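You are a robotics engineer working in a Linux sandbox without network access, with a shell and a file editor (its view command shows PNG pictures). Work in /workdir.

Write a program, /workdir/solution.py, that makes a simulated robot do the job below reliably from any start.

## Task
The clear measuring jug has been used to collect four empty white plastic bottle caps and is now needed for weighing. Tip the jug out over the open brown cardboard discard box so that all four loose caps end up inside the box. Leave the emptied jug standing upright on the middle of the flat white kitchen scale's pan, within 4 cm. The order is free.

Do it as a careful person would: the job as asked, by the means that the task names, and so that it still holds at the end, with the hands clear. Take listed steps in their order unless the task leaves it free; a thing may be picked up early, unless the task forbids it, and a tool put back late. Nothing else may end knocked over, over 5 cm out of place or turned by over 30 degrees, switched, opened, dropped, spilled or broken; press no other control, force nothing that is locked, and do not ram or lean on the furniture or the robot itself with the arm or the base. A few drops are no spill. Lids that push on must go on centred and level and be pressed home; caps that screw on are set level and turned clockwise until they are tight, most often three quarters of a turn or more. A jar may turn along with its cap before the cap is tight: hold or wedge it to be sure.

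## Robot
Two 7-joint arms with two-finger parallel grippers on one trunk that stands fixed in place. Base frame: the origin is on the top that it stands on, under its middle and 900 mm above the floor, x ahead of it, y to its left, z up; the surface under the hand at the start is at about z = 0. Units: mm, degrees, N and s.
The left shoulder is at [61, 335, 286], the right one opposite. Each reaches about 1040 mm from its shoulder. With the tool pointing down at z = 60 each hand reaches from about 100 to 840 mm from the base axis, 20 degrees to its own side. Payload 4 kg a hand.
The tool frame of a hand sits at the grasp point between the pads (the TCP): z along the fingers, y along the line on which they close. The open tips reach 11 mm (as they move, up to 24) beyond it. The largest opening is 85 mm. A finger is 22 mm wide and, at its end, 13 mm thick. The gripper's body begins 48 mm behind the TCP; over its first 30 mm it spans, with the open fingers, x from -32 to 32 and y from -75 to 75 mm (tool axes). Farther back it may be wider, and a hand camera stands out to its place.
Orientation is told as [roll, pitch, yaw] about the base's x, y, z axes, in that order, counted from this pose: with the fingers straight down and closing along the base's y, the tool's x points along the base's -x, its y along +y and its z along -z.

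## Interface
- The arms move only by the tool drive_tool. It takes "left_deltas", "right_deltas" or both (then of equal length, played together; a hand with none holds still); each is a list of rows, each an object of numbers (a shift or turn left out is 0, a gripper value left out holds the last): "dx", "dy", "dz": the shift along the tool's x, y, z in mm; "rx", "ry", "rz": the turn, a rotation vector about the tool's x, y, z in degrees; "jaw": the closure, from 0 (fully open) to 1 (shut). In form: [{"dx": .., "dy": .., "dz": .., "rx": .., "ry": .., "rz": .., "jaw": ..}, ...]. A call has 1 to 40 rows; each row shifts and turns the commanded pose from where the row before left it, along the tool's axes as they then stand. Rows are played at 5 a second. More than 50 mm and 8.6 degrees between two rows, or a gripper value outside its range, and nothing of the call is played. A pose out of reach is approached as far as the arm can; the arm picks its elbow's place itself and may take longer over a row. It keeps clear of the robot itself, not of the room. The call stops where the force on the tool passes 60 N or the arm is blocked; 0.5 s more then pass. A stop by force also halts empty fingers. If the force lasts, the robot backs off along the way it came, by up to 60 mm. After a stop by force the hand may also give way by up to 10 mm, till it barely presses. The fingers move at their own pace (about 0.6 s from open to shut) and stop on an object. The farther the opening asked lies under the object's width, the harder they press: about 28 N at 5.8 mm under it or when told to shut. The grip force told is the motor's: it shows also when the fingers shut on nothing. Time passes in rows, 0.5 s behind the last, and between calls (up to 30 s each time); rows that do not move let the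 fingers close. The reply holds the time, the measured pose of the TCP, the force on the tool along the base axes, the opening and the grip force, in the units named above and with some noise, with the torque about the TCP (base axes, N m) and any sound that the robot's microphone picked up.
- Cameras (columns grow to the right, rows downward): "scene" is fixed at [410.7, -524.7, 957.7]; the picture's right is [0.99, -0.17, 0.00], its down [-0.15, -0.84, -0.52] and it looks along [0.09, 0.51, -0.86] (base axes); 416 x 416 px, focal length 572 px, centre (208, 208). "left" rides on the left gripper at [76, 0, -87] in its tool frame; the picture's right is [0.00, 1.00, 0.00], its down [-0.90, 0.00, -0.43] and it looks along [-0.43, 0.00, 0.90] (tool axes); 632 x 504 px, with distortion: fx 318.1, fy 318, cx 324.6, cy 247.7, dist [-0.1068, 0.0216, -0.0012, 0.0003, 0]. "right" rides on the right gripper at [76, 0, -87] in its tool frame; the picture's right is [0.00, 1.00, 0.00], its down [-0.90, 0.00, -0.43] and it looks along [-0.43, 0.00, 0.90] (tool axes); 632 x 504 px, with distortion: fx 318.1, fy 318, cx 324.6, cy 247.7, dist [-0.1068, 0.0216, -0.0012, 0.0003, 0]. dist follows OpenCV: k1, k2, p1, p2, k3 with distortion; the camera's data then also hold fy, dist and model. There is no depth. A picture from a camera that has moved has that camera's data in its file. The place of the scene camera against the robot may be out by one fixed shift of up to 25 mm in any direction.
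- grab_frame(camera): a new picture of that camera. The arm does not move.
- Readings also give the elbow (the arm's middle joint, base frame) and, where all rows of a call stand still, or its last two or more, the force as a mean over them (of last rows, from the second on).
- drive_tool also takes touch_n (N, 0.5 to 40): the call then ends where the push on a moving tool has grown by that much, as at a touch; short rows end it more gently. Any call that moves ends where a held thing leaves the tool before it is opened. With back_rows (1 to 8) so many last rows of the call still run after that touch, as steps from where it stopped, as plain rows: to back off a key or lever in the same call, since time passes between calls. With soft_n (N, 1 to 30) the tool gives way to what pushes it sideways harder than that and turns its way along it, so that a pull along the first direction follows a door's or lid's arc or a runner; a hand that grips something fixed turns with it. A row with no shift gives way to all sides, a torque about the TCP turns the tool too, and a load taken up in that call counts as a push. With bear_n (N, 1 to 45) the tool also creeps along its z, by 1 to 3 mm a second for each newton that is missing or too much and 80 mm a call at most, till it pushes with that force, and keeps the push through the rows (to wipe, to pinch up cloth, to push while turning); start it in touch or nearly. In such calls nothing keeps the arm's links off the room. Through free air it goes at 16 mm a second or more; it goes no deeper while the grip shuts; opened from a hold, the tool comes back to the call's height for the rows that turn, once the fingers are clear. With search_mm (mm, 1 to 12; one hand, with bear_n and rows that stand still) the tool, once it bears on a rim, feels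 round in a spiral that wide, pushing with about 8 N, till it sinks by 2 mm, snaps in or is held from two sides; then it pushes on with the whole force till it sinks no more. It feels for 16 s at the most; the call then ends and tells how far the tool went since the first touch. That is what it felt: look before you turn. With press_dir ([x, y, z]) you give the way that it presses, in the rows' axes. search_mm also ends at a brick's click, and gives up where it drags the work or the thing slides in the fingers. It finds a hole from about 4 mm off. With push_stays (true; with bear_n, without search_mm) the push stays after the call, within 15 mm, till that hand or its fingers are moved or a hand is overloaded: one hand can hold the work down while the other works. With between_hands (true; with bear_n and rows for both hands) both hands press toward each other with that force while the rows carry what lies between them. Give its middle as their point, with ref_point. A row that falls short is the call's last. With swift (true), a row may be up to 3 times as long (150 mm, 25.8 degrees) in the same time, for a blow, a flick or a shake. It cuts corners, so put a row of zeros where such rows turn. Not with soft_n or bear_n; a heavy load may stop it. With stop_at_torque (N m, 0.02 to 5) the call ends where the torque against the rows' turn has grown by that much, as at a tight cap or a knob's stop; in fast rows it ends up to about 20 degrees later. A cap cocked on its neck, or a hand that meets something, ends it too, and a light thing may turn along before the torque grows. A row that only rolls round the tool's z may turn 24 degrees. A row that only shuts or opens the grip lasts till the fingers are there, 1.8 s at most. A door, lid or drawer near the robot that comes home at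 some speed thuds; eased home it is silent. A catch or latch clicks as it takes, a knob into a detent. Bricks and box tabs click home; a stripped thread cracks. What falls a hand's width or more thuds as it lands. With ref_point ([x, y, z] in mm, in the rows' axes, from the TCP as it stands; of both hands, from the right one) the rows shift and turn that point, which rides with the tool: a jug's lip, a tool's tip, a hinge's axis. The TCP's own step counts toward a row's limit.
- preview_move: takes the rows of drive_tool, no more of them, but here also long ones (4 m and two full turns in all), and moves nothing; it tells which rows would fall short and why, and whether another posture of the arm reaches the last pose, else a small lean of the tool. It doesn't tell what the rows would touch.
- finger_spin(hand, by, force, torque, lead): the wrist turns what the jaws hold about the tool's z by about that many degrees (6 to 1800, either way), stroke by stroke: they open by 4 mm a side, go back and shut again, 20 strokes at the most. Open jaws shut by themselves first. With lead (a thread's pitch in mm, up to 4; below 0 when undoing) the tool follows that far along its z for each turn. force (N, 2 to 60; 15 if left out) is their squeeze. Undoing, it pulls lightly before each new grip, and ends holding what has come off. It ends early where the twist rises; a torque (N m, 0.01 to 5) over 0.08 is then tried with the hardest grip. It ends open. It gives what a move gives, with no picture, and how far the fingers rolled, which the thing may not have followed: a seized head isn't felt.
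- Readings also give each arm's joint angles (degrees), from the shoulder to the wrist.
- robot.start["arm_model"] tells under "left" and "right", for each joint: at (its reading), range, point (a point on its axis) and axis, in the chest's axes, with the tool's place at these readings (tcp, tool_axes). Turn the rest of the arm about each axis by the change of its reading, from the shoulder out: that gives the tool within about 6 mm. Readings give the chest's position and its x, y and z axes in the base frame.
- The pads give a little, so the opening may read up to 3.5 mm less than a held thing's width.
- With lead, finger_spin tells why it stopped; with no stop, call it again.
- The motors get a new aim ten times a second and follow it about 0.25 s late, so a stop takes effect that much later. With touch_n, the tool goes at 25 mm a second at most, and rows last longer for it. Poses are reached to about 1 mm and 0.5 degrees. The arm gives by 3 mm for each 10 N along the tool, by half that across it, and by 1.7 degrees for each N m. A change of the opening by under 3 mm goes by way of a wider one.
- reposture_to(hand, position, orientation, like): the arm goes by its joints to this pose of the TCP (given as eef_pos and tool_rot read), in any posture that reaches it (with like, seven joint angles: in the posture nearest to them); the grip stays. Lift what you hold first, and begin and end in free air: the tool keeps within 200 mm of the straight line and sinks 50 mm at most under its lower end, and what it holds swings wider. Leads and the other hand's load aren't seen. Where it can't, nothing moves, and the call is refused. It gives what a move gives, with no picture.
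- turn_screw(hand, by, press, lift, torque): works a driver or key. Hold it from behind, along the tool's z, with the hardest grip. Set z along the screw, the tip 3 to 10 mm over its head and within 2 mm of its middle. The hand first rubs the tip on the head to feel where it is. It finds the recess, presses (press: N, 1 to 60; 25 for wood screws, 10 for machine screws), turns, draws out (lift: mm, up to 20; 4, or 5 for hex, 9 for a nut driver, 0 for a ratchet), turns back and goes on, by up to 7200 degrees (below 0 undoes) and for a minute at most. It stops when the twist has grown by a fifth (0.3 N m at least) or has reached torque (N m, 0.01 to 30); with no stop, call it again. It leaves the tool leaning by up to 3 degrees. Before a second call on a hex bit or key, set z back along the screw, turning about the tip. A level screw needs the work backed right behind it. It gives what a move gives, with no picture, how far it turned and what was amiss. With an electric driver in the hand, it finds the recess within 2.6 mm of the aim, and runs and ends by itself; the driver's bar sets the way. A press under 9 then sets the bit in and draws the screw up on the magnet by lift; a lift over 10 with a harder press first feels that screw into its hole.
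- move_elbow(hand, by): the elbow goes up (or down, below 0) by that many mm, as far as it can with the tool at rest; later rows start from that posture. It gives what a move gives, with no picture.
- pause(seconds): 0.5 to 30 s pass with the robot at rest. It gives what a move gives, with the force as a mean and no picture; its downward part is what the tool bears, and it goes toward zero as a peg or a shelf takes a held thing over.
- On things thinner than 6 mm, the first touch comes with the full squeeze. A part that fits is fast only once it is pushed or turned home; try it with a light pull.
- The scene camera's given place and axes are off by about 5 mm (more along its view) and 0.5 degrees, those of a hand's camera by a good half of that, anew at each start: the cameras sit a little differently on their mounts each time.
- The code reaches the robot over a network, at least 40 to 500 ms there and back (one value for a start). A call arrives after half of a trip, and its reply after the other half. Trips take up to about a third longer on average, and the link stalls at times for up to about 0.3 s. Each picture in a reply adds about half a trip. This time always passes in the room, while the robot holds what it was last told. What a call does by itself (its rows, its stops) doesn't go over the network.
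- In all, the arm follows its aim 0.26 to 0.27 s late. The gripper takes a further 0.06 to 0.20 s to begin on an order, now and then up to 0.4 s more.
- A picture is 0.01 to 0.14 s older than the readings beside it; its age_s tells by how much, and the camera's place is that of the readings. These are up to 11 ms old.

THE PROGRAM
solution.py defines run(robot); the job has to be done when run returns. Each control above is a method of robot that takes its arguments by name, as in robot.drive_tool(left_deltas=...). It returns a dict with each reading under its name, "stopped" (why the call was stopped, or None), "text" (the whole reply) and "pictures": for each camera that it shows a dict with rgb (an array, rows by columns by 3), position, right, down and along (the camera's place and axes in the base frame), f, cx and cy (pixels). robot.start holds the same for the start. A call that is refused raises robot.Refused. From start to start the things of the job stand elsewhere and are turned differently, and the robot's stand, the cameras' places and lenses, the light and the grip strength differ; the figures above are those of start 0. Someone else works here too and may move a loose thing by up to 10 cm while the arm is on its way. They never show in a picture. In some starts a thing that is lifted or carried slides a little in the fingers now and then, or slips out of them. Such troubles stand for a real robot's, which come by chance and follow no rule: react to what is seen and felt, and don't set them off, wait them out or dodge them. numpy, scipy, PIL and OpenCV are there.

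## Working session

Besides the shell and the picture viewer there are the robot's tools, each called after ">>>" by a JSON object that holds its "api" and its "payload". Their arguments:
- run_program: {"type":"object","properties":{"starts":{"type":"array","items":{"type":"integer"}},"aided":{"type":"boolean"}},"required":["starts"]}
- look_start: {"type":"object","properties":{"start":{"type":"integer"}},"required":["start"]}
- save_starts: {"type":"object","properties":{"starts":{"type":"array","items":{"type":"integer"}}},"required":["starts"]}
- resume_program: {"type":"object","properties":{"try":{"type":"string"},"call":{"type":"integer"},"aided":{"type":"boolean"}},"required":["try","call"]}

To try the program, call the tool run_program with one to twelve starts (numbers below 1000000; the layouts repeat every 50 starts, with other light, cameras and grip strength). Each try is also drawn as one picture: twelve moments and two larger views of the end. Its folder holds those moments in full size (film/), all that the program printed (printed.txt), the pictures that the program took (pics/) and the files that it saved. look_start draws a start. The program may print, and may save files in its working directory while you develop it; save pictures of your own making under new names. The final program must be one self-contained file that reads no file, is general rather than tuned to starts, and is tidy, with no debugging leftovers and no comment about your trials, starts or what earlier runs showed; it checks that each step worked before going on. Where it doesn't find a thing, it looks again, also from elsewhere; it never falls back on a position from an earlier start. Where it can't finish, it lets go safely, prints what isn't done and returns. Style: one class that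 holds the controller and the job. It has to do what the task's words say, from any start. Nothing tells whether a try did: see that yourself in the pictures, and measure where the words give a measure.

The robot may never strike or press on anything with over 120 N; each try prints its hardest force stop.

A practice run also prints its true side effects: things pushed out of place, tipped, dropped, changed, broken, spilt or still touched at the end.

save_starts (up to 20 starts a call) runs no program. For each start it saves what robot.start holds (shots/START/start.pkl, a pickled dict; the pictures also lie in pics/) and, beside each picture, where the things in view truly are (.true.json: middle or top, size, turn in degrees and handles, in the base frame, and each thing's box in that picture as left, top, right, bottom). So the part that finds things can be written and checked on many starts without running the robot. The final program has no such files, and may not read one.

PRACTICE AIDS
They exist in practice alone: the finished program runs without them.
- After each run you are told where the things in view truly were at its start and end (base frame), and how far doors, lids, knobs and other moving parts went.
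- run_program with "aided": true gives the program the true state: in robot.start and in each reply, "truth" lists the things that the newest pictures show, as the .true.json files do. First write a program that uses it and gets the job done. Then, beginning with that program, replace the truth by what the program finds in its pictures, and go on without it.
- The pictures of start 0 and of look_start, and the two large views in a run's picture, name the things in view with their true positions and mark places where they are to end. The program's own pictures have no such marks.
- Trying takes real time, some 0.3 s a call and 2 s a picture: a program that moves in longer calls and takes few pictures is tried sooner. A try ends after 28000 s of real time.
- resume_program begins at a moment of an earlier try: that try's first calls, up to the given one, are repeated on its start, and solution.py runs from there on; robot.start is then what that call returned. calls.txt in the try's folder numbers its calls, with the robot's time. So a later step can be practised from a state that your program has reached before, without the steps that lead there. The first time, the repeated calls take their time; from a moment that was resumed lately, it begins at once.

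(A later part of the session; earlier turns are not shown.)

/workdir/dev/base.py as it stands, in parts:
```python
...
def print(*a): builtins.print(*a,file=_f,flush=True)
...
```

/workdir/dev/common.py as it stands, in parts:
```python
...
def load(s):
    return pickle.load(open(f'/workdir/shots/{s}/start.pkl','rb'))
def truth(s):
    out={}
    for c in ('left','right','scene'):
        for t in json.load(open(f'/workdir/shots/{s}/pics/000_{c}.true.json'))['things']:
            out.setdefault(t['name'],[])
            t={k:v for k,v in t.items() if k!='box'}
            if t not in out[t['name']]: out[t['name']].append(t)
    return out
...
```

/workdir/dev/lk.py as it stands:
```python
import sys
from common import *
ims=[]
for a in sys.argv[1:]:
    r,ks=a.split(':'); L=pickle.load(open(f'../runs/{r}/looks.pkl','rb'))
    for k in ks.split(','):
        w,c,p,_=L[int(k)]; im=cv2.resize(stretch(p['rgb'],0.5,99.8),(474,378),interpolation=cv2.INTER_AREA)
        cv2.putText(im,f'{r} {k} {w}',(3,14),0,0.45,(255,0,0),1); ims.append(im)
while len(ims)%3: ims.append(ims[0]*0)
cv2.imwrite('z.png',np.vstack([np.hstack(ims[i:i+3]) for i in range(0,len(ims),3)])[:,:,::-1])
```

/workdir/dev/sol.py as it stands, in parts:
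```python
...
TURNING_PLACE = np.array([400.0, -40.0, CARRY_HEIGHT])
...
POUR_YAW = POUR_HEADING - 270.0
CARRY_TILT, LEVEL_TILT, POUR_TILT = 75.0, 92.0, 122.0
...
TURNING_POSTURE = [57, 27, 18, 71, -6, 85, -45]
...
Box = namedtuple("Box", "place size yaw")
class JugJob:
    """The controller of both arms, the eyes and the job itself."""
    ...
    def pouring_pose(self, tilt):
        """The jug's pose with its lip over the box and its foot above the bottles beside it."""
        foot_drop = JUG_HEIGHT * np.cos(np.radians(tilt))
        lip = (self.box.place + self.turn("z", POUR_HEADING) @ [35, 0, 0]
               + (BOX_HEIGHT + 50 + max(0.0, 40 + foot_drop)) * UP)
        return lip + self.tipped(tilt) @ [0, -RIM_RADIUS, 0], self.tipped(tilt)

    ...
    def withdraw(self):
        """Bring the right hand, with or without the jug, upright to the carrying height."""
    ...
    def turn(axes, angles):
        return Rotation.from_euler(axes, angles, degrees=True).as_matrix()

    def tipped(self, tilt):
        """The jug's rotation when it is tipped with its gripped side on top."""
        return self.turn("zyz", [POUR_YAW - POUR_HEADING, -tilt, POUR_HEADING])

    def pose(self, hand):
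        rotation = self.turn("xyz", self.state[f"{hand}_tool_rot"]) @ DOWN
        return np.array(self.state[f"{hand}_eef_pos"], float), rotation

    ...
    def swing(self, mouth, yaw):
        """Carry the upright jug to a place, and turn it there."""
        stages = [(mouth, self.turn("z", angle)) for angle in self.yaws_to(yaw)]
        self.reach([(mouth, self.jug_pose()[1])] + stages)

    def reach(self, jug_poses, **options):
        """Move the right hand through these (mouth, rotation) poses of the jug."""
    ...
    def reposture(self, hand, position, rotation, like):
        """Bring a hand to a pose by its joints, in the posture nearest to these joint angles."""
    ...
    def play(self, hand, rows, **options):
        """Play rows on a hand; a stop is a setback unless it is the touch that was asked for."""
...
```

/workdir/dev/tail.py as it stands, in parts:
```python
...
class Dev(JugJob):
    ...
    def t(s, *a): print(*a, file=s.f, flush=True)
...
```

View /workdir/dev/z.png

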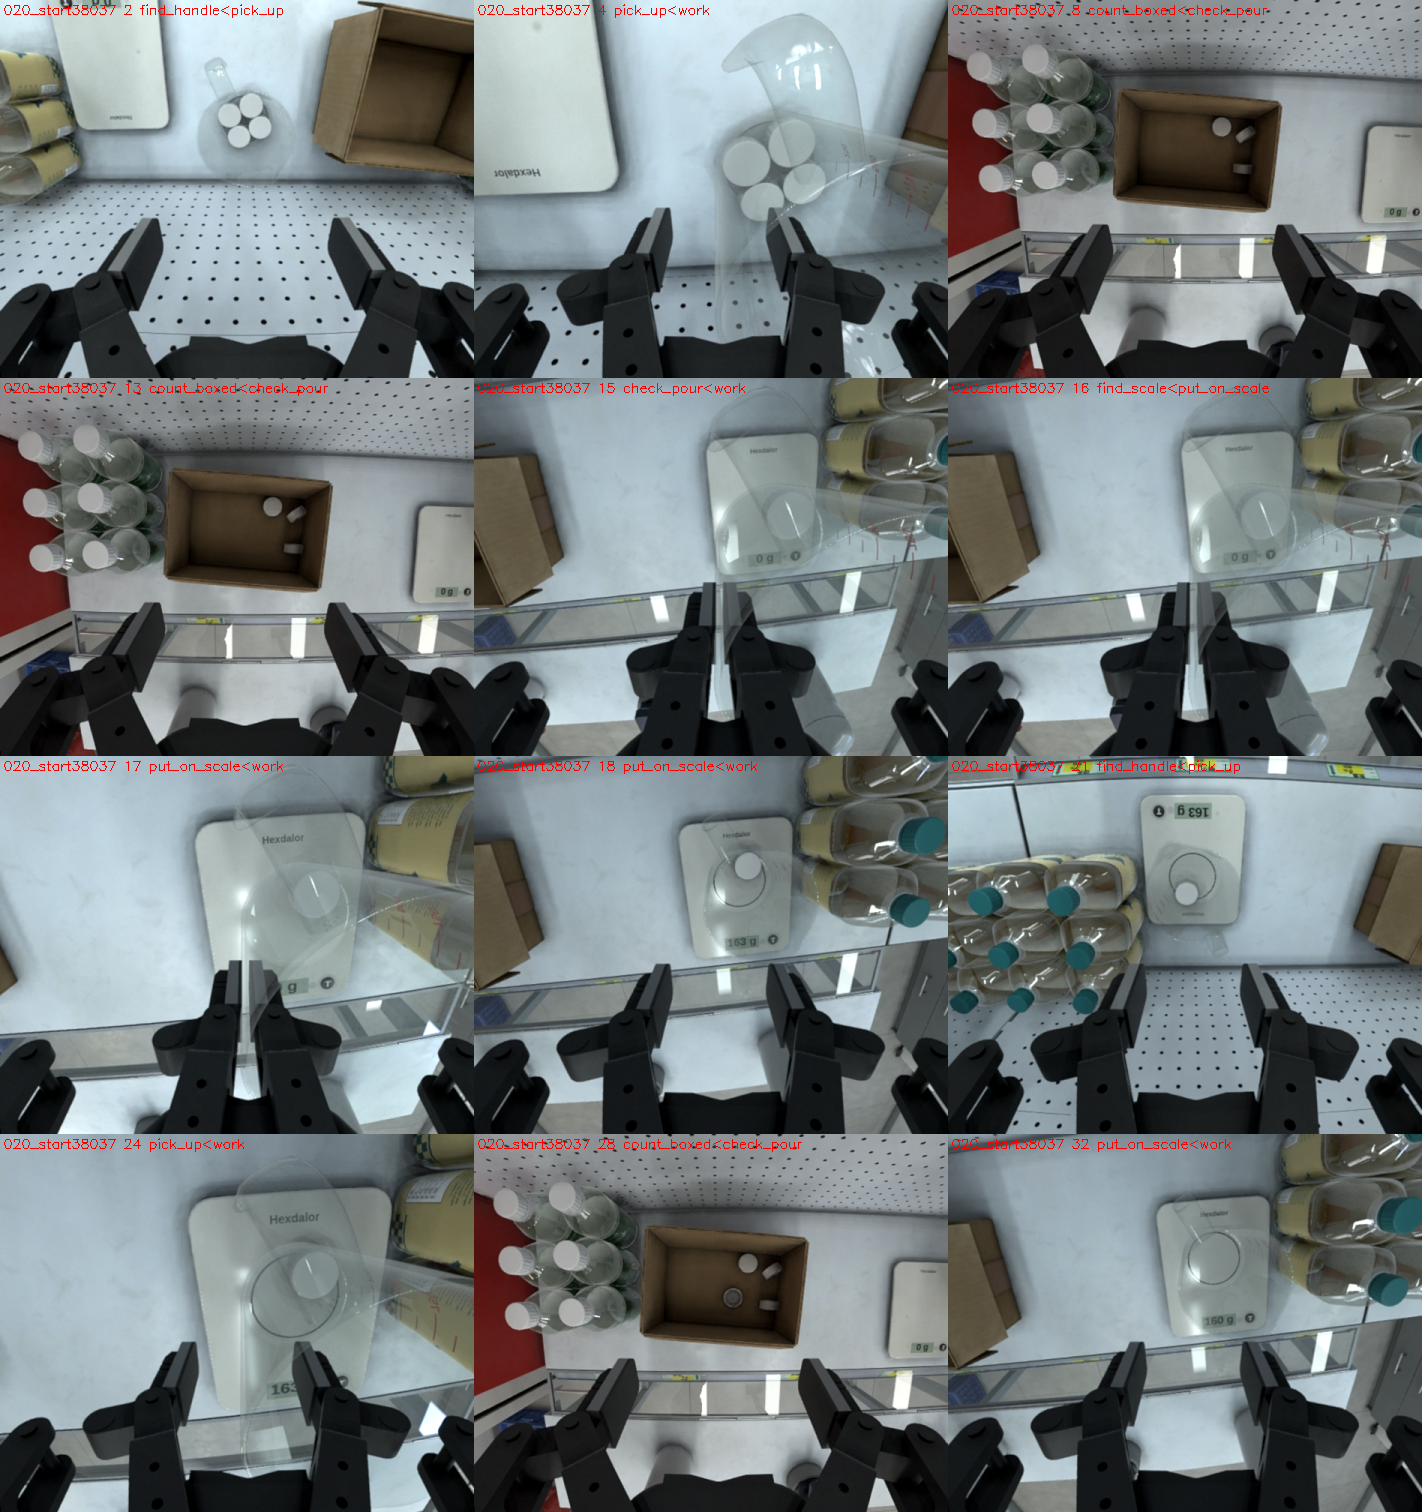

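```bash
cd /workdir; cat runs/020_start38037/calls.txt | cut -c1-150 | head -50; ls runs/020_start38037 runs/020_start38037/film
```

```text
1 7.2 s reposture_to
2 7.4 s grab_frame
3 9.6 s reposture_to
4 9.7 s grab_frame
5 13.3 s drive_tool
6 13.4 s grab_frame
7 15.2 s drive_tool
8 16.6 s drive_tool
9 16.7 s grab_frame
10 20.6 s drive_tool
11 20.7 s grab_frame
12 22.4 s drive_tool
13 23.8 s drive_tool
14 25.4 s drive_tool
15 32.1 s drive_tool
16 33.0 s reposture_to
17 35.8 s drive_tool
18 35.9 s grab_frame
19 36.2 s grab_frame
20 39.7 s drive_tool
21 39.8 s grab_frame
22 42.0 s drive_tool
23 45.9 s drive_tool
24 48.5 s drive_tool
25 52.0 s drive_tool
26 55.1 s drive_tool
27 57.0 s drive_tool
28 59.0 s drive_tool
29 59.1 s grab_frame
30 60.4 s drive_tool
31 60.5 s grab_frame
32 63.6 s reposture_to
33 64.5 s drive_tool
34 66.5 s drive_tool
35 67.5 s reposture_to
36 70.3 s drive_tool
37 70.4 s grab_frame
38 70.7 s grab_frame
39 74.1 s drive_tool
40 74.3 s grab_frame
41 75.9 s drive_tool
42 80.5 s drive_tool
43 83.1 s drive_tool
44 86.7 s drive_tool
45 89.9 s drive_tool
46 91.8 s drive_tool
47 93.9 s drive_tool
48 94.0 s grab_frame
49 95.4 s drive_tool
50 95.5 s grab_frame
runs/020_start38037:
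calls.txt
film
film.png
looks.pkl
pics
printed.txt
solution.py
trace.txt

runs/020_start38037/film:
00_0s.png
01_13s.png
02_32s.png
03_52s.png
04_65s.png
05_76s.png
06_90s.png
07_101s.png
08_122s.png
09_151s.png
10_172s.png
11_191s.png
```

```bash
cd /workdir; cat runs/009_start7063/trace.txt | cut -c1-200; grep -c thud runs/0{08,09,12,20}_*/trace.txt | head -60; grep -h "heard" runs/0{08,09,12,20}_*/trace.txt | sed 's/.*heard/heard/' | sort | uniq -c
```

```text
 look 0 left
    see_box Box(place=array([368. , 216.5,   0. ]), size=array([265.7, 178.9]), yaw=12.094758033752441)
find_jug<work r t 9.9 [422, -32, 432] Fz 0.3 w 85.3 0.1 q [36, 23, -5, 55, 2, 102, 139] el 675
 look 1 right
    scale_model 0.85 [ 397. -256.   18.] 0.0
    foot_model 0.29 [ 299.5 -209.5    0. ] 0.0
    foot_model 0.31 [ 398.5 -392.5   18. ] 0.0
    caps_model 0.85 [460.  -56.5   0. ] 20.0
    caps_model 0.90 [455.5 -55.   18. ] 20.0
find_handle<pick_up r t 13.9 [457, -56, 339] Fz -0.3 w 85.3 0.1 q [32, 24, -3, 70, 1, 86, 144] el 669
 look 2 right
    foot_model 0.20 [482.5 -82.    0. ] 0.0
    foot_model 0.28 [448.  -59.5  18. ] 0.0
    caps_model 0.88 [458.5 -56.5   0. ] 20.0
    caps_model 0.89 [455.5 -56.5  18. ] 20.0
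    rim_model 0.50 [458.5 -56.5   0. ] 30.0
    grip_side -90
pick_up<work r t 15.6 [460, -112, 304] Fz 0.0 w 85.3 0.1 q [24, 19, -4, 84, -2, 75, 154] el 681
pick_up<work r t 17.1 [458, -112, 188] Fz 0.3 w 51.2 0.2 q [24, 25, -3, 97, -3, 56, 155] el 666
 look 3 right
    foot_model 0.21 [559.  -56.5   0. ] 0.0
    foot_model 0.32 [547. -64.  18.] 0.0
    caps_model 0.87 [460. -55.   0.] 20.0
    caps_model 0.85 [454.  -59.5  18. ] 20.0
pick_up<work r t 20.9 [460, -113, 117] Fz -1.1 w 51.2 0.1 q [23, 32, -4, 102, -2, 44, 155] el 642
 look 4 right
    foot_model 0.32 [ 562. -133.    0.] 0.0
    foot_model 0.26 [554.5 -58.   18. ] 0.0
    caps_model 0.74 [460. -55.   0.] 20.0
    caps_model 0.69 [452.5 -61.   18. ] 20.0
grip r t 22.6 [460, -113, 118] Fz 1.0 w 5.0 34.3 q [23, 32, -4, 102, -2, 44, 155] el 643
pick_up<work r t 23.8 [460, -112, 144] Fz -2.3 w 5.0 34.1 q [24, 29, -3, 100, -3, 49, 156] el 651
pick_up<work r t 26.2 [461, -109, 305] Fz -0.6 w 5.0 33.7 q [23, 20, -5, 83, -2, 76, 153] el 685
pour<work r t 32.6 [406, 14, 305] Fz -1.5 w 5.0 34.2 q [57, 27, 18, 72, -6, 84, -45] el 658
pour<work r t 35.5 [404, 4, 382] Fz -2.6 w 5.0 33.9 q [20, 12, 14, 121, -85, 72, 40] el 697
 look 5 left
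    see_box Box(place=array([368.1, 216.4,   0. ]), size=array([265.7, 179.4]), yaw=12.050785064697266)
 look 6 left
pour<work r t 39.1 [376, 311, 380] Fz -2.3 w 5.0 34.1 q [52, 28, 3, 97, -108, 36, 33] el 655
 look 7 left
    box_moved False
pour<work r t 41.4 [371, 277, 354] Fz -1.2 w 5.0 33.3 q [52, 35, 8, 112, -136, 66, 64] el 628
pour<work r t 45.3 [367, 214, 316] Fz -1.8 w 5.0 33.9 q [40, 62, -5, 114, -137, 112, 91] el 480 heard: thud, thud, thud
withdraw<pour r t 49.8 [404, -2, 384] Fz -1.1 w 5.0 34.1 q [17, 15, 15, 124, -89, 77, 47] el 693
withdraw<pour r t 53.8 [408, 17, 307] Fz -1.6 w 5.0 33.7 q [54, 28, 14, 70, -4, 85, -46] el 658
check_pour<work r t 56.4 [402, -158, 307] Fz -0.9 w 5.0 34.0 q [43, 13, 17, 93, 0, 77, -31] el 695
count_boxed<check_pour l t 58.4 [323, 214, 414] Fz 0.4 w 85.2 0.1 q [-23, -21, -34, 102, -8, 77, -11] el 677
 look 8 left
    see_box Box(place=array([363.7, 213.7,   0. ]), size=array([258.5, 178.5]), yaw=11.575188636779785)
    see_boxed 3
count_boxed<check_pour l t 59.7 [285, 241, 412] Fz 0.5 w 85.2 0.0 q [-17, -32, -19, 111, -13, 75, -1] el 644
 look 9 left
    see_box Box(place=array([363.7, 215.5,   0. ]), size=array([259.1, 178.8]), yaw=11.821487426757812)
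    see_boxed 3
 look 10 right
    cap_model 0.58 [ 421.2 -229.4  192.3] 0.0
put_on_scale<work r t 63.8 [402, -160, 304] Fz -1.8 w 5.0 33.8 q [42, 12, 17, 93, 0, 77, -31] el 695
find_scale<put_on_scale r t 64.6 [402, -160, 304] Fz -2.3 w 5.0 34.2 q [42, 12, 17, 94, 0, 77, -31] el 697
 look 11 right
    scale_model 0.77 [ 395. -258.   18.] 0.0
put_on_scale<work r t 65.9 [401, -202, 305] Fz -1.1 w 5.0 33.7 q [39, 10, 18, 97, 1, 76, -26] el 699
put_on_scale<work r t 67.4 [398, -201, 173] Fz -1.2 w 5.0 34.1 q [39, 18, 20, 113, -3, 51, -23] el 685
 look 12 right
    scale_model 0.57 [ 395. -258.   18.] 0.0
set_down<put_on_scale r t 70.5 [402, -201, 136] Fz -0.3 w 5.0 34.2 q [37, 23, 19, 115, -5, 45, -21] el 676 stopped in row 11 (right hand): the force on the tool changed by as much as was asked; the co
grip r t 71.8 [402, -202, 136] Fz -0.4 w 51.6 0.0 q [37, 23, 19, 115, -5, 45, -21] el 676
withdraw<set_down r t 73.4 [402, -200, 303] Fz -0.5 w 51.6 0.0 q [40, 10, 19, 97, 0, 75, -26] el 702
 look 13 right
    scale_model 0.79 [ 395. -258.   18.] 0.0
    foot_model 0.32 [ 453.5 -205.5    0. ] 0.0
    foot_model 0.63 [ 395.  -259.5   18. ] 0.0
runs/008_start50/trace.txt:1
runs/008_start51/trace.txt:1
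runs/008_start52/trace.txt:1
runs/008_start54/trace.txt:1
runs/008_start55/trace.txt:1
runs/008_start56/trace.txt:1
runs/009_start10066/trace.txt:1
runs/009_start1057/trace.txt:1
runs/009_start106/trace.txt:1
runs/009_start11067/trace.txt:1
runs/009_start2058/trace.txt:1
runs/009_start3059/trace.txt:1
runs/009_start4060/trace.txt:1
runs/009_start5061/trace.txt:1
runs/009_start6062/trace.txt:1
runs/009_start7063/trace.txt:1
runs/009_start8064/trace.txt:1
runs/009_start9065/trace.txt:1
runs/012_start12068/trace.txt:1
runs/012_start13069/trace.txt:1
runs/012_start14070/trace.txt:1
runs/012_start15071/trace.txt:1
runs/012_start16072/trace.txt:1
runs/012_start17073/trace.txt:1
runs/012_start18074/trace.txt:1
runs/012_start19075/trace.txt:1
runs/012_start20076/trace.txt:1
runs/012_start21077/trace.txt:1
runs/012_start22078/trace.txt:1
runs/012_start7063/trace.txt:2
runs/020_start1124/trace.txt:1
runs/020_start1239/trace.txt:1
runs/020_start31030/trace.txt:1
runs/020_start32031/trace.txt:1
runs/020_start33032/trace.txt:1
runs/020_start34033/trace.txt:1
runs/020_start35034/trace.txt:1
runs/020_start36035/trace.txt:1
runs/020_start37036/trace.txt:1
runs/020_start38037/trace.txt:2
runs/020_start39038/trace.txt:1
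runs/020_start40039/trace.txt:1
      2 heard: thud
     14 heard: thud, thud, thud
     28 heard: thud, thud, thud, thud
```

```bash
cd /workdir; grep -n "thud" runs/012_start7063/trace.txt | cut -c1-200; ls runs | tr '\n' ' '; cd dev; python lk.py 009_start7063:2,4,10,12,13 020_start38037:4
```

```text
50:pour<work r t 50.1 [368, 214, 314] Fz -1.1 w 5.3 33.9 q [38, 63, -8, 114, -135, 111, 93] el 477 heard: thud, thud, thud
75:withdraw<pour r t 90.3 [406, 1, 388] Fz -2.8 w 5.3 33.9 q [4, 15, -2, 122, -88, 72, 46] el 694 heard: thud
003_start0 004_start1 004_start2 004_start3 004_start4 004_start5 004_start6 005_start11 005_start13 005_start16 005_start3 005_start30 005_start39 005_start7 005_start9 006_start10 006_start12 006_start14 006_start15 006_start17 006_start18 006_start19 006_start20 006_start21 006_start22 006_start23 006_start8 007_start24 007_start25 007_start26 007_start28 007_start31 007_start32 007_start33 007_start34 007_start35 007_start36 007_start37 007_start38 008_start50 008_start51 008_start52 008_start54 008_start55 008_start56 009_start10066 009_start1057 009_start106 009_start11067 009_start2058 009_start3059 009_start4060 009_start5061 009_start6062 009_start7063 009_start8064 009_start9065 010_start7063 011_start7063 012_start12068 012_start13069 012_start14070 012_start15071 012_start16072 012_start17073 012_start18074 012_start19075 012_start20076 012_start21077 012_start22078 012_start7063 013_start100 013_start101 013_start102 013_start103 013_start104 013_start105 013_start107 013_start108 013_start109 013_start156 014_start201 014_start202 014_start203 014_start204 014_start205 014_start207 014_start208 014_start209 015_start304 015_start309 015_start313 015_start322 015_start324 016_start324 019_start29 019_start324 019_start730 020_start1124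 020_start1239 020_start31030 020_start32031 020_start33032 020_start34033 020_start35034 020_start36035 020_start37036 020_start38037 020_start39038 020_start40039 
```

View /workdir/dev/z.png

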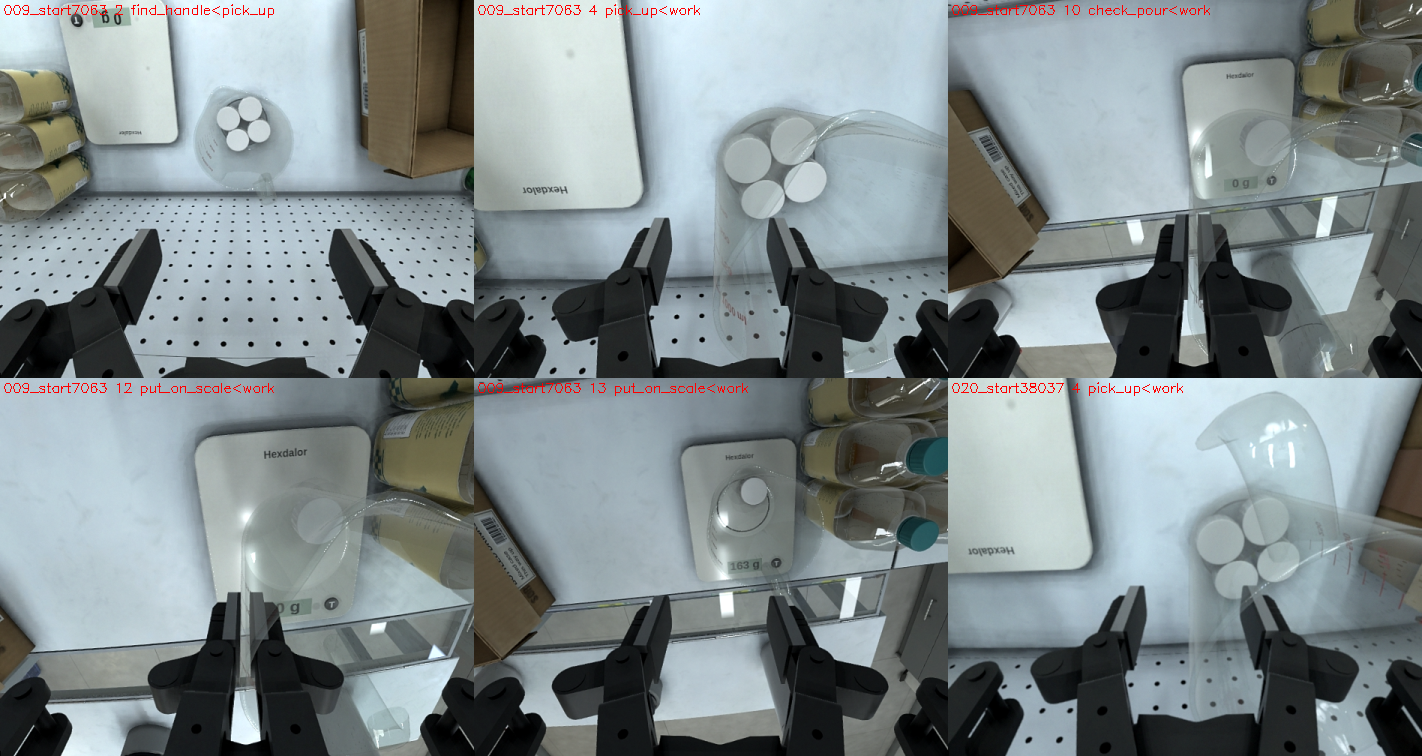

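```bash
cd /workdir; cat > dev/rel.py <<'E'
import glob,re
rows=[]
for f in sorted(glob.glob('runs/0*/trace.txt')):
    T=open(f).read()
    m=re.search(r'rim_model ([\d.]+) \[[^\]]*\] ([\d.]+)\n(?:.*\n)*?\s+grip_side (-?\d+)',T)
    if not m: continue
    pre=T[:T.index('grip_side')]
    rs=re.findall(r'rim_model ([\d.]+) \[[^\]]*\] ([\d.]+)',pre)[-1]
    cy=re.findall(r'(?:jug|caps)_model ([\d.]+) \[[^\]]*\] ([\d.]+)',pre)[-2:]
    cy=max(cy)[1]
    side=int(m.group(3)); h=float(rs[1])
    th=[(l.split()[0],l.count('thud')) for l in T.split('\n') if 'thud' in l]
    bx=re.findall(r'see_boxed (\d)',T)
    rows.append(((side-float(cy))%90,(side-h)%360,f.split('/')[1],rs[0],h,cy,side,[t[1] for t in th],bx))
for r in sorted(rows): print(*r)
E
python dev/rel.py
```

```text
0.0 85.0 015_start304 0.55 185.0 0.0 -90 [4] ['4']
0.0 85.0 020_start36035 0.64 185.0 0.0 -90 [3] ['4']
0.0 90.0 008_start54 0.52 180.0 0.0 -90 [3] ['4']
0.0 90.0 009_start1057 0.85 180.0 0.0 -90 [3] ['4']
0.0 90.0 009_start8064 0.60 180.0 0.0 -90 [4] ['4']
0.0 90.0 012_start12068 0.81 180.0 0.0 -90 [3] ['4']
0.0 90.0 012_start13069 0.65 180.0 0.0 -90 [4] ['4']
0.0 90.0 012_start14070 0.71 180.0 0.0 -90 [3] ['4']
0.0 90.0 012_start16072 0.62 180.0 0.0 -90 [4] ['4']
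0.0 90.0 012_start17073 0.73 180.0 0.0 -90 [4] ['4']
0.0 90.0 012_start18074 0.75 180.0 0.0 -90 [4] ['4']
0.0 90.0 012_start19075 0.81 180.0 0.0 -90 [4] ['4']
0.0 90.0 012_start20076 0.57 180.0 0.0 -90 [4] ['4']
0.0 90.0 013_start104 0.56 180.0 0.0 -90 [3] ['4']
0.0 90.0 013_start107 0.78 180.0 0.0 -90 [3] ['4']
0.0 90.0 014_start204 0.52 180.0 0.0 -90 [4] ['4']
0.0 90.0 014_start207 0.79 180.0 0.0 -90 [4] ['4']
0.0 90.0 015_start322 0.63 180.0 0.0 -90 [4] ['4']
0.0 90.0 015_start324 0.74 180.0 0.0 -90 [4] []
0.0 90.0 019_start324 0.73 180.0 0.0 -90 [4] ['4']
0.0 90.0 020_start1124 0.76 180.0 0.0 -90 [4] ['4']
0.0 90.0 020_start1239 0.60 180.0 0.0 -90 [4] ['4']
0.0 90.0 020_start39038 0.75 180.0 0.0 -90 [4] ['4']
0.0 90.0 020_start40039 0.67 180.0 0.0 -90 [4] ['3', '4']
0.0 265.0 008_start52 0.55 5.0 0.0 -90 [4] ['5']
0.0 265.0 009_start3059 0.59 5.0 0.0 -90 [3] ['4']
0.0 265.0 013_start102 0.66 5.0 0.0 -90 [4] ['4']
0.0 265.0 013_start103 0.74 5.0 0.0 -90 [4] ['4']
0.0 265.0 014_start202 0.63 5.0 0.0 -90 [3] ['4']
0.0 265.0 014_start203 0.74 5.0 0.0 -90 [3] ['4']
0.0 265.0 019_start730 0.61 5.0 0.0 -90 [4] ['4']
0.0 265.0 020_start31030 0.68 5.0 0.0 -90 [4] ['4']
0.0 270.0 009_start4060 0.71 0.0 0.0 -90 [4] ['4']
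0.0 270.0 013_start109 0.67 0.0 0.0 -90 [3] ['4']
0.0 270.0 014_start209 0.59 0.0 0.0 -90 [] []
0.0 270.0 015_start309 0.70 0.0 0.0 -90 [3] ['4']
0.0 270.0 020_start33032 0.53 0.0 0.0 -90 [4] ['4']
0.0 270.0 020_start37036 0.65 0.0 0.0 -90 [3] ['4']
10.0 95.0 013_start108 0.63 175.0 80.0 -90 [4] ['4']
10.0 95.0 014_start208 0.68 175.0 80.0 -90 [3] ['4']
10.0 100.0 009_start2058 0.64 170.0 80.0 -90 [4] ['4']
10.0 100.0 020_start34033 0.68 170.0 80.0 -90 [3] ['4']
10.0 100.0 020_start35034 0.77 170.0 80.0 -90 [4] ['4']
10.0 105.0 019_start29 0.62 165.0 80.0 -90 [4] ['4']
10.0 275.0 009_start10066 0.50 355.0 80.0 -90 [4] ['4']
10.0 275.0 009_start9065 0.61 355.0 80.0 -90 [3] ['4']
10.0 280.0 008_start55 0.58 350.0 80.0 -90 [4] ['4']
10.0 280.0 014_start205 0.61 350.0 80.0 -90 [4] ['0', '0', '4']
10.0 285.0 012_start15071 0.68 345.0 80.0 -90 [3] ['4']
10.0 285.0 013_start105 0.59 345.0 80.0 -90 [] ['0', '0']
30.0 115.0 009_start5061 0.76 155.0 60.0 -90 [3] ['4']
70.0 65.0 020_start38037 0.63 205.0 20.0 -90 [3, 1] ['3', '3', '3', '3', '4']
70.0 70.0 012_start21077 0.63 200.0 20.0 -90 [4] ['4']
70.0 75.0 020_start32031 0.68 195.0 20.0 -90 [4] ['4']
70.0 240.0 009_start7063 0.50 30.0 20.0 -90 [3] ['3', '3']
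70.0 245.0 012_start7063 0.69 25.0 20.0 -90 [3, 1] ['3', '3', '4']
70.0 250.0 009_start6062 0.55 20.0 20.0 -90 [4] ['4']
75.0 240.0 015_start313 0.48 35.0 20.0 -85 [] []
80.0 0.0 008_start56 0.31 270.0 10.0 -90 [4] ['4']
80.0 80.0 008_start50 0.76 190.0 10.0 -90 [4] ['4']
80.0 80.0 008_start51 0.82 190.0 10.0 -90 [4] ['4']
80.0 80.0 013_start100 0.76 190.0 10.0 -90 [4] ['4']
80.0 80.0 013_start101 0.80 190.0 10.0 -90 [4] ['3', '3', '3', '3']
80.0 80.0 014_start201 0.72 190.0 10.0 -90 [4] ['4']
80.0 255.0 012_start22078 0.61 15.0 10.0 -90 [4] ['4']
80.0 255.0 013_start156 0.63 15.0 10.0 -90 [4] ['4']
80.0 260.0 009_start106 0.59 10.0 10.0 -90 [4] ['4']
80.0 265.0 009_start11067 0.69 5.0 10.0 -90 [4] ['4']
```

```bash
cd /workdir/dev
cat > xs.py <<'E'

ORDER = ['roll', 'swift', 'tilt', 'side']
def run(robot):
    j = JugJob(robot); j.holding = True
    j.box = Box(np.array([471.6, 218.4, 0]), np.array([260, 180.]), 85)
    def rep(tag):
        r = j.state
        print(tag, r['time_s'], r['right_eef_pos'], np.round(r['right_joint angles']).astype(int).tolist(), 'el', r['right_elbow'][2], 'w', r['right_width'], 'THUD' if 'thud' in r['text'] else '')
    j.state = robot.pause(seconds=1); rep('pause')
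    for o in ORDER:
        if o == 'roll':
            m, t = j.pouring_pose(POUR_TILT)
            for a in (30, -30, 0):
                j.reach([(m, t @ j.turn('z', a))]); rep(f'roll{a}')
        if o == 'swift':
            j.play('right', [{'dz': 60 * w} for w in (0, 1, -1, 1, -1, 1, -1, 0, 0, 0)], swift=True); rep(o)
        if o == 'side':
            j.play('right', [{'dx': 30 * w} for w in (0, 1, -1, 1, -1, 1, -1, 0, 0, 0)]); rep(o)
        if o == 'tilt':
            j.reach([j.pouring_pose(t) for t in (130, 140)], turn_step=3); rep(o)
            j.play('right', [{'dz': 30 * w} for w in (0, 1, -1, 1, -1, 1, -1, 0, 0, 0)]); rep('tiltshake')
            j.reach([j.pouring_pose(t) for t in (130, 122)], turn_step=3); rep(o)
    j.withdraw(); rep('back')
E
cat sol.py xs.py > ../solution.py
```

```text
(no output)
```

>>> {"api": "resume_program", "payload": {"try": "020_start38037", "call": 24}}

```text
start 38037: the program ran to its end; ended at 72 s after 11 calls; force stops 0; side effects: jug is still touched; picture: runs/021_start38037/film.png
truly, at the start (base frame, mm): measuring jug middle [516.0, -46.0, 73.0], turned -156.0 degrees; delivery carton middle [475.0, 211.0, 75.0], turned -95.0 degrees; kitchen scale pan top [448.0, -255.0, 18.0], turned -90.0 degrees; bottle cap middle [539.0, -14.0, 12.0], turned -65.0 degrees; bottle cap middle [555.0, -50.0, 12.0], turned -68.0 degrees; bottle cap middle [503.0, -30.0, 12.0], turned -68.0 degrees; bottle cap middle [519.0, -66.0, 12.0], turned -65.0 degrees; bottle cap middle [444.0, -403.0, 190.0], turned -93.0 degrees; bottle cap middle [515.0, -397.0, 190.0], turned -90.0 degrees; bottle cap middle [445.0, 425.0, 196.0], turned -80.0 degrees; kitchen scale middle [430.0, -255.0,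 9.0], turned -90.0 degrees; bottle cap middle [588.0, -406.0, 190.0], turned -88.0 degrees; kitchen scale tare button middle [344.0, -310.0, 19.0], slid to -0.0 (shut 0.0, open 2.0); bottle cap middle [524.0, 428.0, 196.0], turned -110.0 degrees; green tea bottle middle [444.0, -403.0, 97.0], turned -93.0 degrees; bottle cap middle [442.0, -502.0, 190.0], turned -92.0 degrees
truly, at the end (base frame, mm): measuring jug middle [415.0, -32.0, 266.0], turned 25.0 degrees; delivery carton middle [478.0, 234.0, 75.0], turned -95.0 degrees; kitchen scale pan top [448.0, -255.0, 18.0], turned -90.0 degrees; bottle cap middle [457.0, 184.0, 22.0], turned -98.0 degrees; bottle cap middle [465.0, 223.0, 14.0], turned -75.0 degrees; bottle cap middle [531.0, 130.0, 14.0], turned 27.0 degrees; bottle cap middle [436.0, 138.0, 14.0], turned 42.0 degrees; clear ticket flap middle [233.0, 45.0, -3.0], turned to -0.0 degrees (shut 0.0, open 105.0); price ticket middle [270.0, 27.0, -25.0], turned -90.0 degrees; bottle cap middle [445.0, 425.0, 196.0], turned -80.0 degrees; kitchen scale middle [430.0, -255.0, 9.0], turned -90.0 degrees; bottle cap middle [440.0, 512.0, 196.0], turned -95.0 degrees; bottle cap middle [524.0, 428.0, 196.0], turned -110.0 degrees; bottle cap middle [520.0, 515.0, 196.0], turned -75.0 degrees; kitchen scale tare button middle [344.0, -310.0, 19.0], slid to -0.0 (shut 0.0, open 2.0); price ticket middle [270.0, -238.0, -25.0], turned -90.0 degrees
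truly, parts that move: kitchen scale tare button slides from 0 (shut) to 2 (open) mm: -0 at the start, -0 to -0 on the way, -0 at the end; clear ticket flap turns from 0 (shut) to 105 (open) degrees: -0 at the start, -0 to -0 on the way, -0 at the end
pause 48.4 [471.5, 214.5, 315.8] [33, 64, -3, 98, -134, 104, 78] el 467.4 w 4.2 
roll30 50.1 [444.0, 223.9, 308.0] [34, 65, -8, 102, -134, 104, 114] el 462.5 w 4.2 
roll-30 52.5 [500.1, 219.5, 307.5] [22, 69, -18, 90, -121, 93, 51] el 438.0 w 4.2 
roll0 54.1 [472.5, 217.7, 314.2] [26, 66, -14, 97, -127, 98, 83] el 461.1 w 4.2 
swift 56.8 [469.3, 216.8, 317.5] [26, 65, -14, 98, -127, 98, 84] el 463.2 w 4.2 
tilt 58.6 [471.4, 182.4, 301.2] [21, 79, -25, 90, -118, 106, 92] el 367.8 w 4.2 
tiltshake 61.2 [470.1, 186.0, 295.5] [16, 85, -35, 87, -110, 100, 95] el 325.4 w 4.2 
tilt 63.1 [472.3, 214.9, 314.4] [14, 71, -33, 97, -116, 84, 92] el 427.3 w 3.9 
side 65.7 [470.6, 214.0, 314.5] [14, 71, -33, 97, -116, 84, 92] el 427.3 w 3.9 
back 72.3 [406.4, 16.4, 306.1] [37, 29, -17, 70, 10, 85, -58] el 659.1 w 3.9
```

```bash
cd /workdir; python - <<'E'
import json,glob
fs=sorted(glob.glob('shots/*/pics/*scene*.true.json'))
print(len(fs), fs[:2])
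d=json.load(open(fs[0])); print(str(d)[:900])
out=[]
for f in fs:
    d=json.load(open(f)); L=d if isinstance(d,list) else d.get('things',d)
    for t in L:
        if 'jug' in t.get('name',''): out.append((int(f.split('/')[1]), t.get('turn', t.get('turn_deg'))))
print(sorted(out))
E
cat dev/fault.py | head -60; cat dev/mkf.py
```

```text
80 ['shots/0/pics/000_scene.true.json', 'shots/1/pics/000_scene.true.json']
{'time_s': 0.0, 'things': [{'name': 'measuring jug', 'centre': [557.0, -64.0, 73.0], 'size': [173.0, 120.0, 145.0], 'yaw': -171.0, 'tilt': 0, 'foot_top_z': [0.0, 145.0], 'handles': [[477.0, -77.0, 80.0]], 'box': [196, 193, 297, 287]}, {'name': 'delivery carton', 'centre': [369.0, 186.0, 75.0], 'size': [288.0, 207.0, 150.0], 'yaw': -92.0, 'tilt': 0, 'foot_top_z': [0.0, 150.0], 'box': [69, 66, 183, 226]}, {'name': 'kitchen scale pan', 'top': [448.0, -255.0, 18.0], 'size': [146.0, 140.0], 'yaw': -90.0}, {'name': 'bottle cap', 'centre': [587.0, -40.0, 12.0], 'size': [39.0, 39.0, 16.0], 'yaw': -79.0, 'tilt': 0, 'foot_top_z': [4.0, 21.0], 'box': [246, 236, 267, 259]}, {'name': 'bottle cap', 'centre': [593.0, -78.0, 12.0], 'size': [39.0, 39.0, 16.0], 'yaw': -83.0, 'tilt': 0, 'foot_top_z': [4.0, 21.0], 'box': [254, 254, 275, 277]}, {'name': 'bottle cap', 'centre': [548.0, -46.0, 12.0], 'size': [
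[(0, None), (1, None), (2, None), (3, None), (4, None), (5, None), (6, None), (7, None), (8, None), (9, None), (10, None), (11, None), (12, None), (13, None), (14, None), (15, None), (16, None), (17, None), (18, None), (19, None), (20, None), (21, None), (22, None), (23, None), (24, None), (25, None), (26, None), (27, None), (28, None), (29, None), (30, None), (31, None), (32, None), (33, None), (34, None), (35, None), (36, None), (37, None), (38, None), (39, None), (324, None), (500, None), (511, None), (522, None), (533, None), (604, None), (615, None), (626, None), (637, None), (708, None), (719, None), (730, None), (801, None), (812, None), (823, None), (834, None), (905, None), (916, None), (927, None), (938, None), (1009, None), (1020, None), (1031, None), (1102, None), (1113, None), (1124, None), (1135, None), (1206, None), (1217, None), (1228, None), (1239, None), (1310, None), (1321, None), (1332, None), (1403, None), (1414, None), (1425, None), (1436, None), (1507, None), (1518, None)]

# ---- fault injection
class Faulty(Dev):
    def __init__(s, robot):
        super().__init__(robot)
        s.fault = None; s.n = {}; s.k = None
    def find_box(s):
        b = super().find_box()
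        if s.k is None:
            s.k = min(FAULTS, key=lambda k: np.linalg.norm(b.place[:2] - TABLE[k]))
            s.fault = FAULTS[s.k]; print('layout', s.k, 'fault', s.fault)
        return b
    def hit(s, name, nth=1):
        if s.fault is None or s.fault[0] != name: return False
        s.n[name] = s.n.get(name, 0) + 1
        if s.n[name] == nth: s.t('FAULT', s.fault); return True
        return False
    def off(s): return np.array([*s.fault[1], 0.0])
    def find_jug(s):
        j = super().find_jug(); return j + s.off() if s.hit('survey') else j
    def find_handle(s, j):
        j, h = super().find_handle(j); return (j + s.off() if s.hit('handle') else j), h
    def confirm_jug(s, p, e, tol):
        if tol == 10 and getattr(s, 'blind', False): s.blind = False; return e
        j = super().confirm_jug(p, e, tol)
        if tol == 12 and s.hit('pre'): return j + s.off()
        if tol == 12 and s.hit('blind'): s.blind = True; return j + s.off()
        return j
    def slip(s):
        s.robot.drive_tool(right_deltas=[{'jaw': 0.6}]); s.robot.pause(seconds=0.5)
    def reach(s, poses, **k):
        if s.holding and k.get('step') == 10 and s.hit('lift'):
            super().reach([(s.taken_from[0] + (JUG_HEIGHT + s.fault[1]) * UP, poses[0][1])]); s.slip()
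        if s.holding and k.get('step') == 4 and s.hit('place'): s.slip()
        return super().reach(poses, **k)
    def pour(s):
        if s.hit('carry'): s.swing(TURNING_PLACE, POUR_YAW); s.slip()
        if s.hit('nopour'): s.pours = 2; s.skip = True; return
        super().pour()
    def see_cap(s, p, j):
        if getattr(s, 'skip', False): s.skip = False; return False
        return super().see_cap(p, j)
    def set_down(s, place):
        if s.hit('offpan'): place = place + s.off()
        super().set_down(place)
    def find_scale(s):
        m = super().find_scale()
        return m._replace(place=m.place + s.off()) if s.hit('scale') else m
    def box_moved(s, a, b): return super().box_moved(a, b) or s.hit('boxmoved')
    def play(s, hand, rows, **k):
        if s.holding and len(rows) == 10 and len(rows[0]) == 1 and s.hit('stop122'): raise RuntimeError('fake stop')
        return super().play(hand, rows, **k)
    def see_jug(s, p, near=None):
        if near is None and s.fault and s.fault[0] == 'unseen' and s.n.get('u', 0) < s.fault[1]:
            s.n['u'] = s.n.get('u', 0) + 1; return None
        return super().see_jug(p, near)
    def see_box(s, p):
        if s.fault and s.fault[0] == 'nobox' and s.holding: return None
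        return super().see_box(p)
def run(robot):
import sys
from common import truth
T=[[float(x) for x in truth(s)['delivery carton'][0]['centre'][:2]] for s in range(40)]
open('../solution.py','w').write(open('sol.py').read()+open('tail.py').read()+f'\nTABLE={T}\nFAULTS={sys.argv[1]}\n'+open('fault.py').read())
print({k:T[k] for k in eval(sys.argv[1])})
```

```bash
cd /workdir/dev; python - <<'E'
from common import truth
print([(s, truth(s)['measuring jug'][0]['yaw']) for s in range(40)])
E
cat > xs2.py <<'E'

REL = 66
class Stick(Dev):
    def look(s, c):
        p = super().look(c)
        for t in (s.log[-1][3] or []) if isinstance(s.log[-1][3], list) else (s.log[-1][3] or {}).get('things', []):
            if t['name'] == 'measuring jug' and not s.holding: s.jyaw = t['yaw']
        return p
    def grip_side(s, jug, handle):
        c = [s.jyaw + REL + 180 * k for k in range(-4, 3)]
        side = min([x for x in c if -300 <= x <= -66], key=lambda x: abs(x + 90))
        print('side', side, 'jug', s.jyaw, 'handle', handle); return side
    def pour(s):
        if s.pours == 0: return super().pour()
        def rep(tag): print(tag, 'THUD' if 'thud' in s.state['text'] else '-', end='; ')
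        s.swing(TURNING_PLACE, POUR_YAW)
        s.reposture("right", *s.pose("right"), TURNING_POSTURE)
        s.reach([(TURNING_PLACE, s.tipped(CARRY_TILT))])
        s.reach([s.pouring_pose(CARRY_TILT)])
        s.reach([s.pouring_pose(tilt) for tilt in np.linspace(CARRY_TILT, LEVEL_TILT, 4)])
        s.reach([s.pouring_pose(tilt) for tilt in np.linspace(LEVEL_TILT, POUR_TILT, 7)], turn_step=2); rep('tilt')
        s.state = s.robot.pause(seconds=1); rep('pause')
        m, t = s.pouring_pose(POUR_TILT)
        for o in ORDER:
            if o == 'roll':
                for a in (30, -30, 0):
                    s.reach([(m, t @ s.turn('z', a))]); rep(f'roll{a}')
            if o == 'swift':
                s.play('right', [{'dz': 60 * w} for w in (0, 1, -1, 1, -1, 1, -1, 0, 0, 0)], swift=True); rep(o)
            if o == 'side':
                s.play('right', [{'dx': 30 * w} for w in (0, 1, -1, 1, -1, 1, -1, 0, 0, 0)]); rep(o)
        s.pours += 1; print()
        s.withdraw()
ORDER = ['side', 'swift', 'roll']
def run(robot):
    j = Stick(robot)
    try: j.run()
    finally: pickle.dump(j.log, open('looks.pkl', 'wb'))
E
cat sol.py tail.py xs2.py > ../solution.py
```

```text
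[(0, -171.0), (1, -168.0), (2, 3.0), (3, 3.0), (4, -178.0), (5, -12.0), (6, 12.0), (7, 180.0), (8, 173.0), (9, 3.0), (10, 0.0), (11, 154.0), (12, 23.0), (13, 23.0), (14, -178.0), (15, -6.0), (16, -6.0), (17, 6.0), (18, 180.0), (19, -179.0), (20, 180.0), (21, -13.0), (22, 180.0), (23, 180.0), (24, 180.0), (25, 180.0), (26, -178.0), (27, -159.0), (28, 15.0), (29, 167.0), (30, 3.0), (31, -164.0), (32, 1.0), (33, 171.0), (34, 169.0), (35, -175.0), (36, -2.0), (37, -156.0), (38, 180.0), (39, 180.0)]
```

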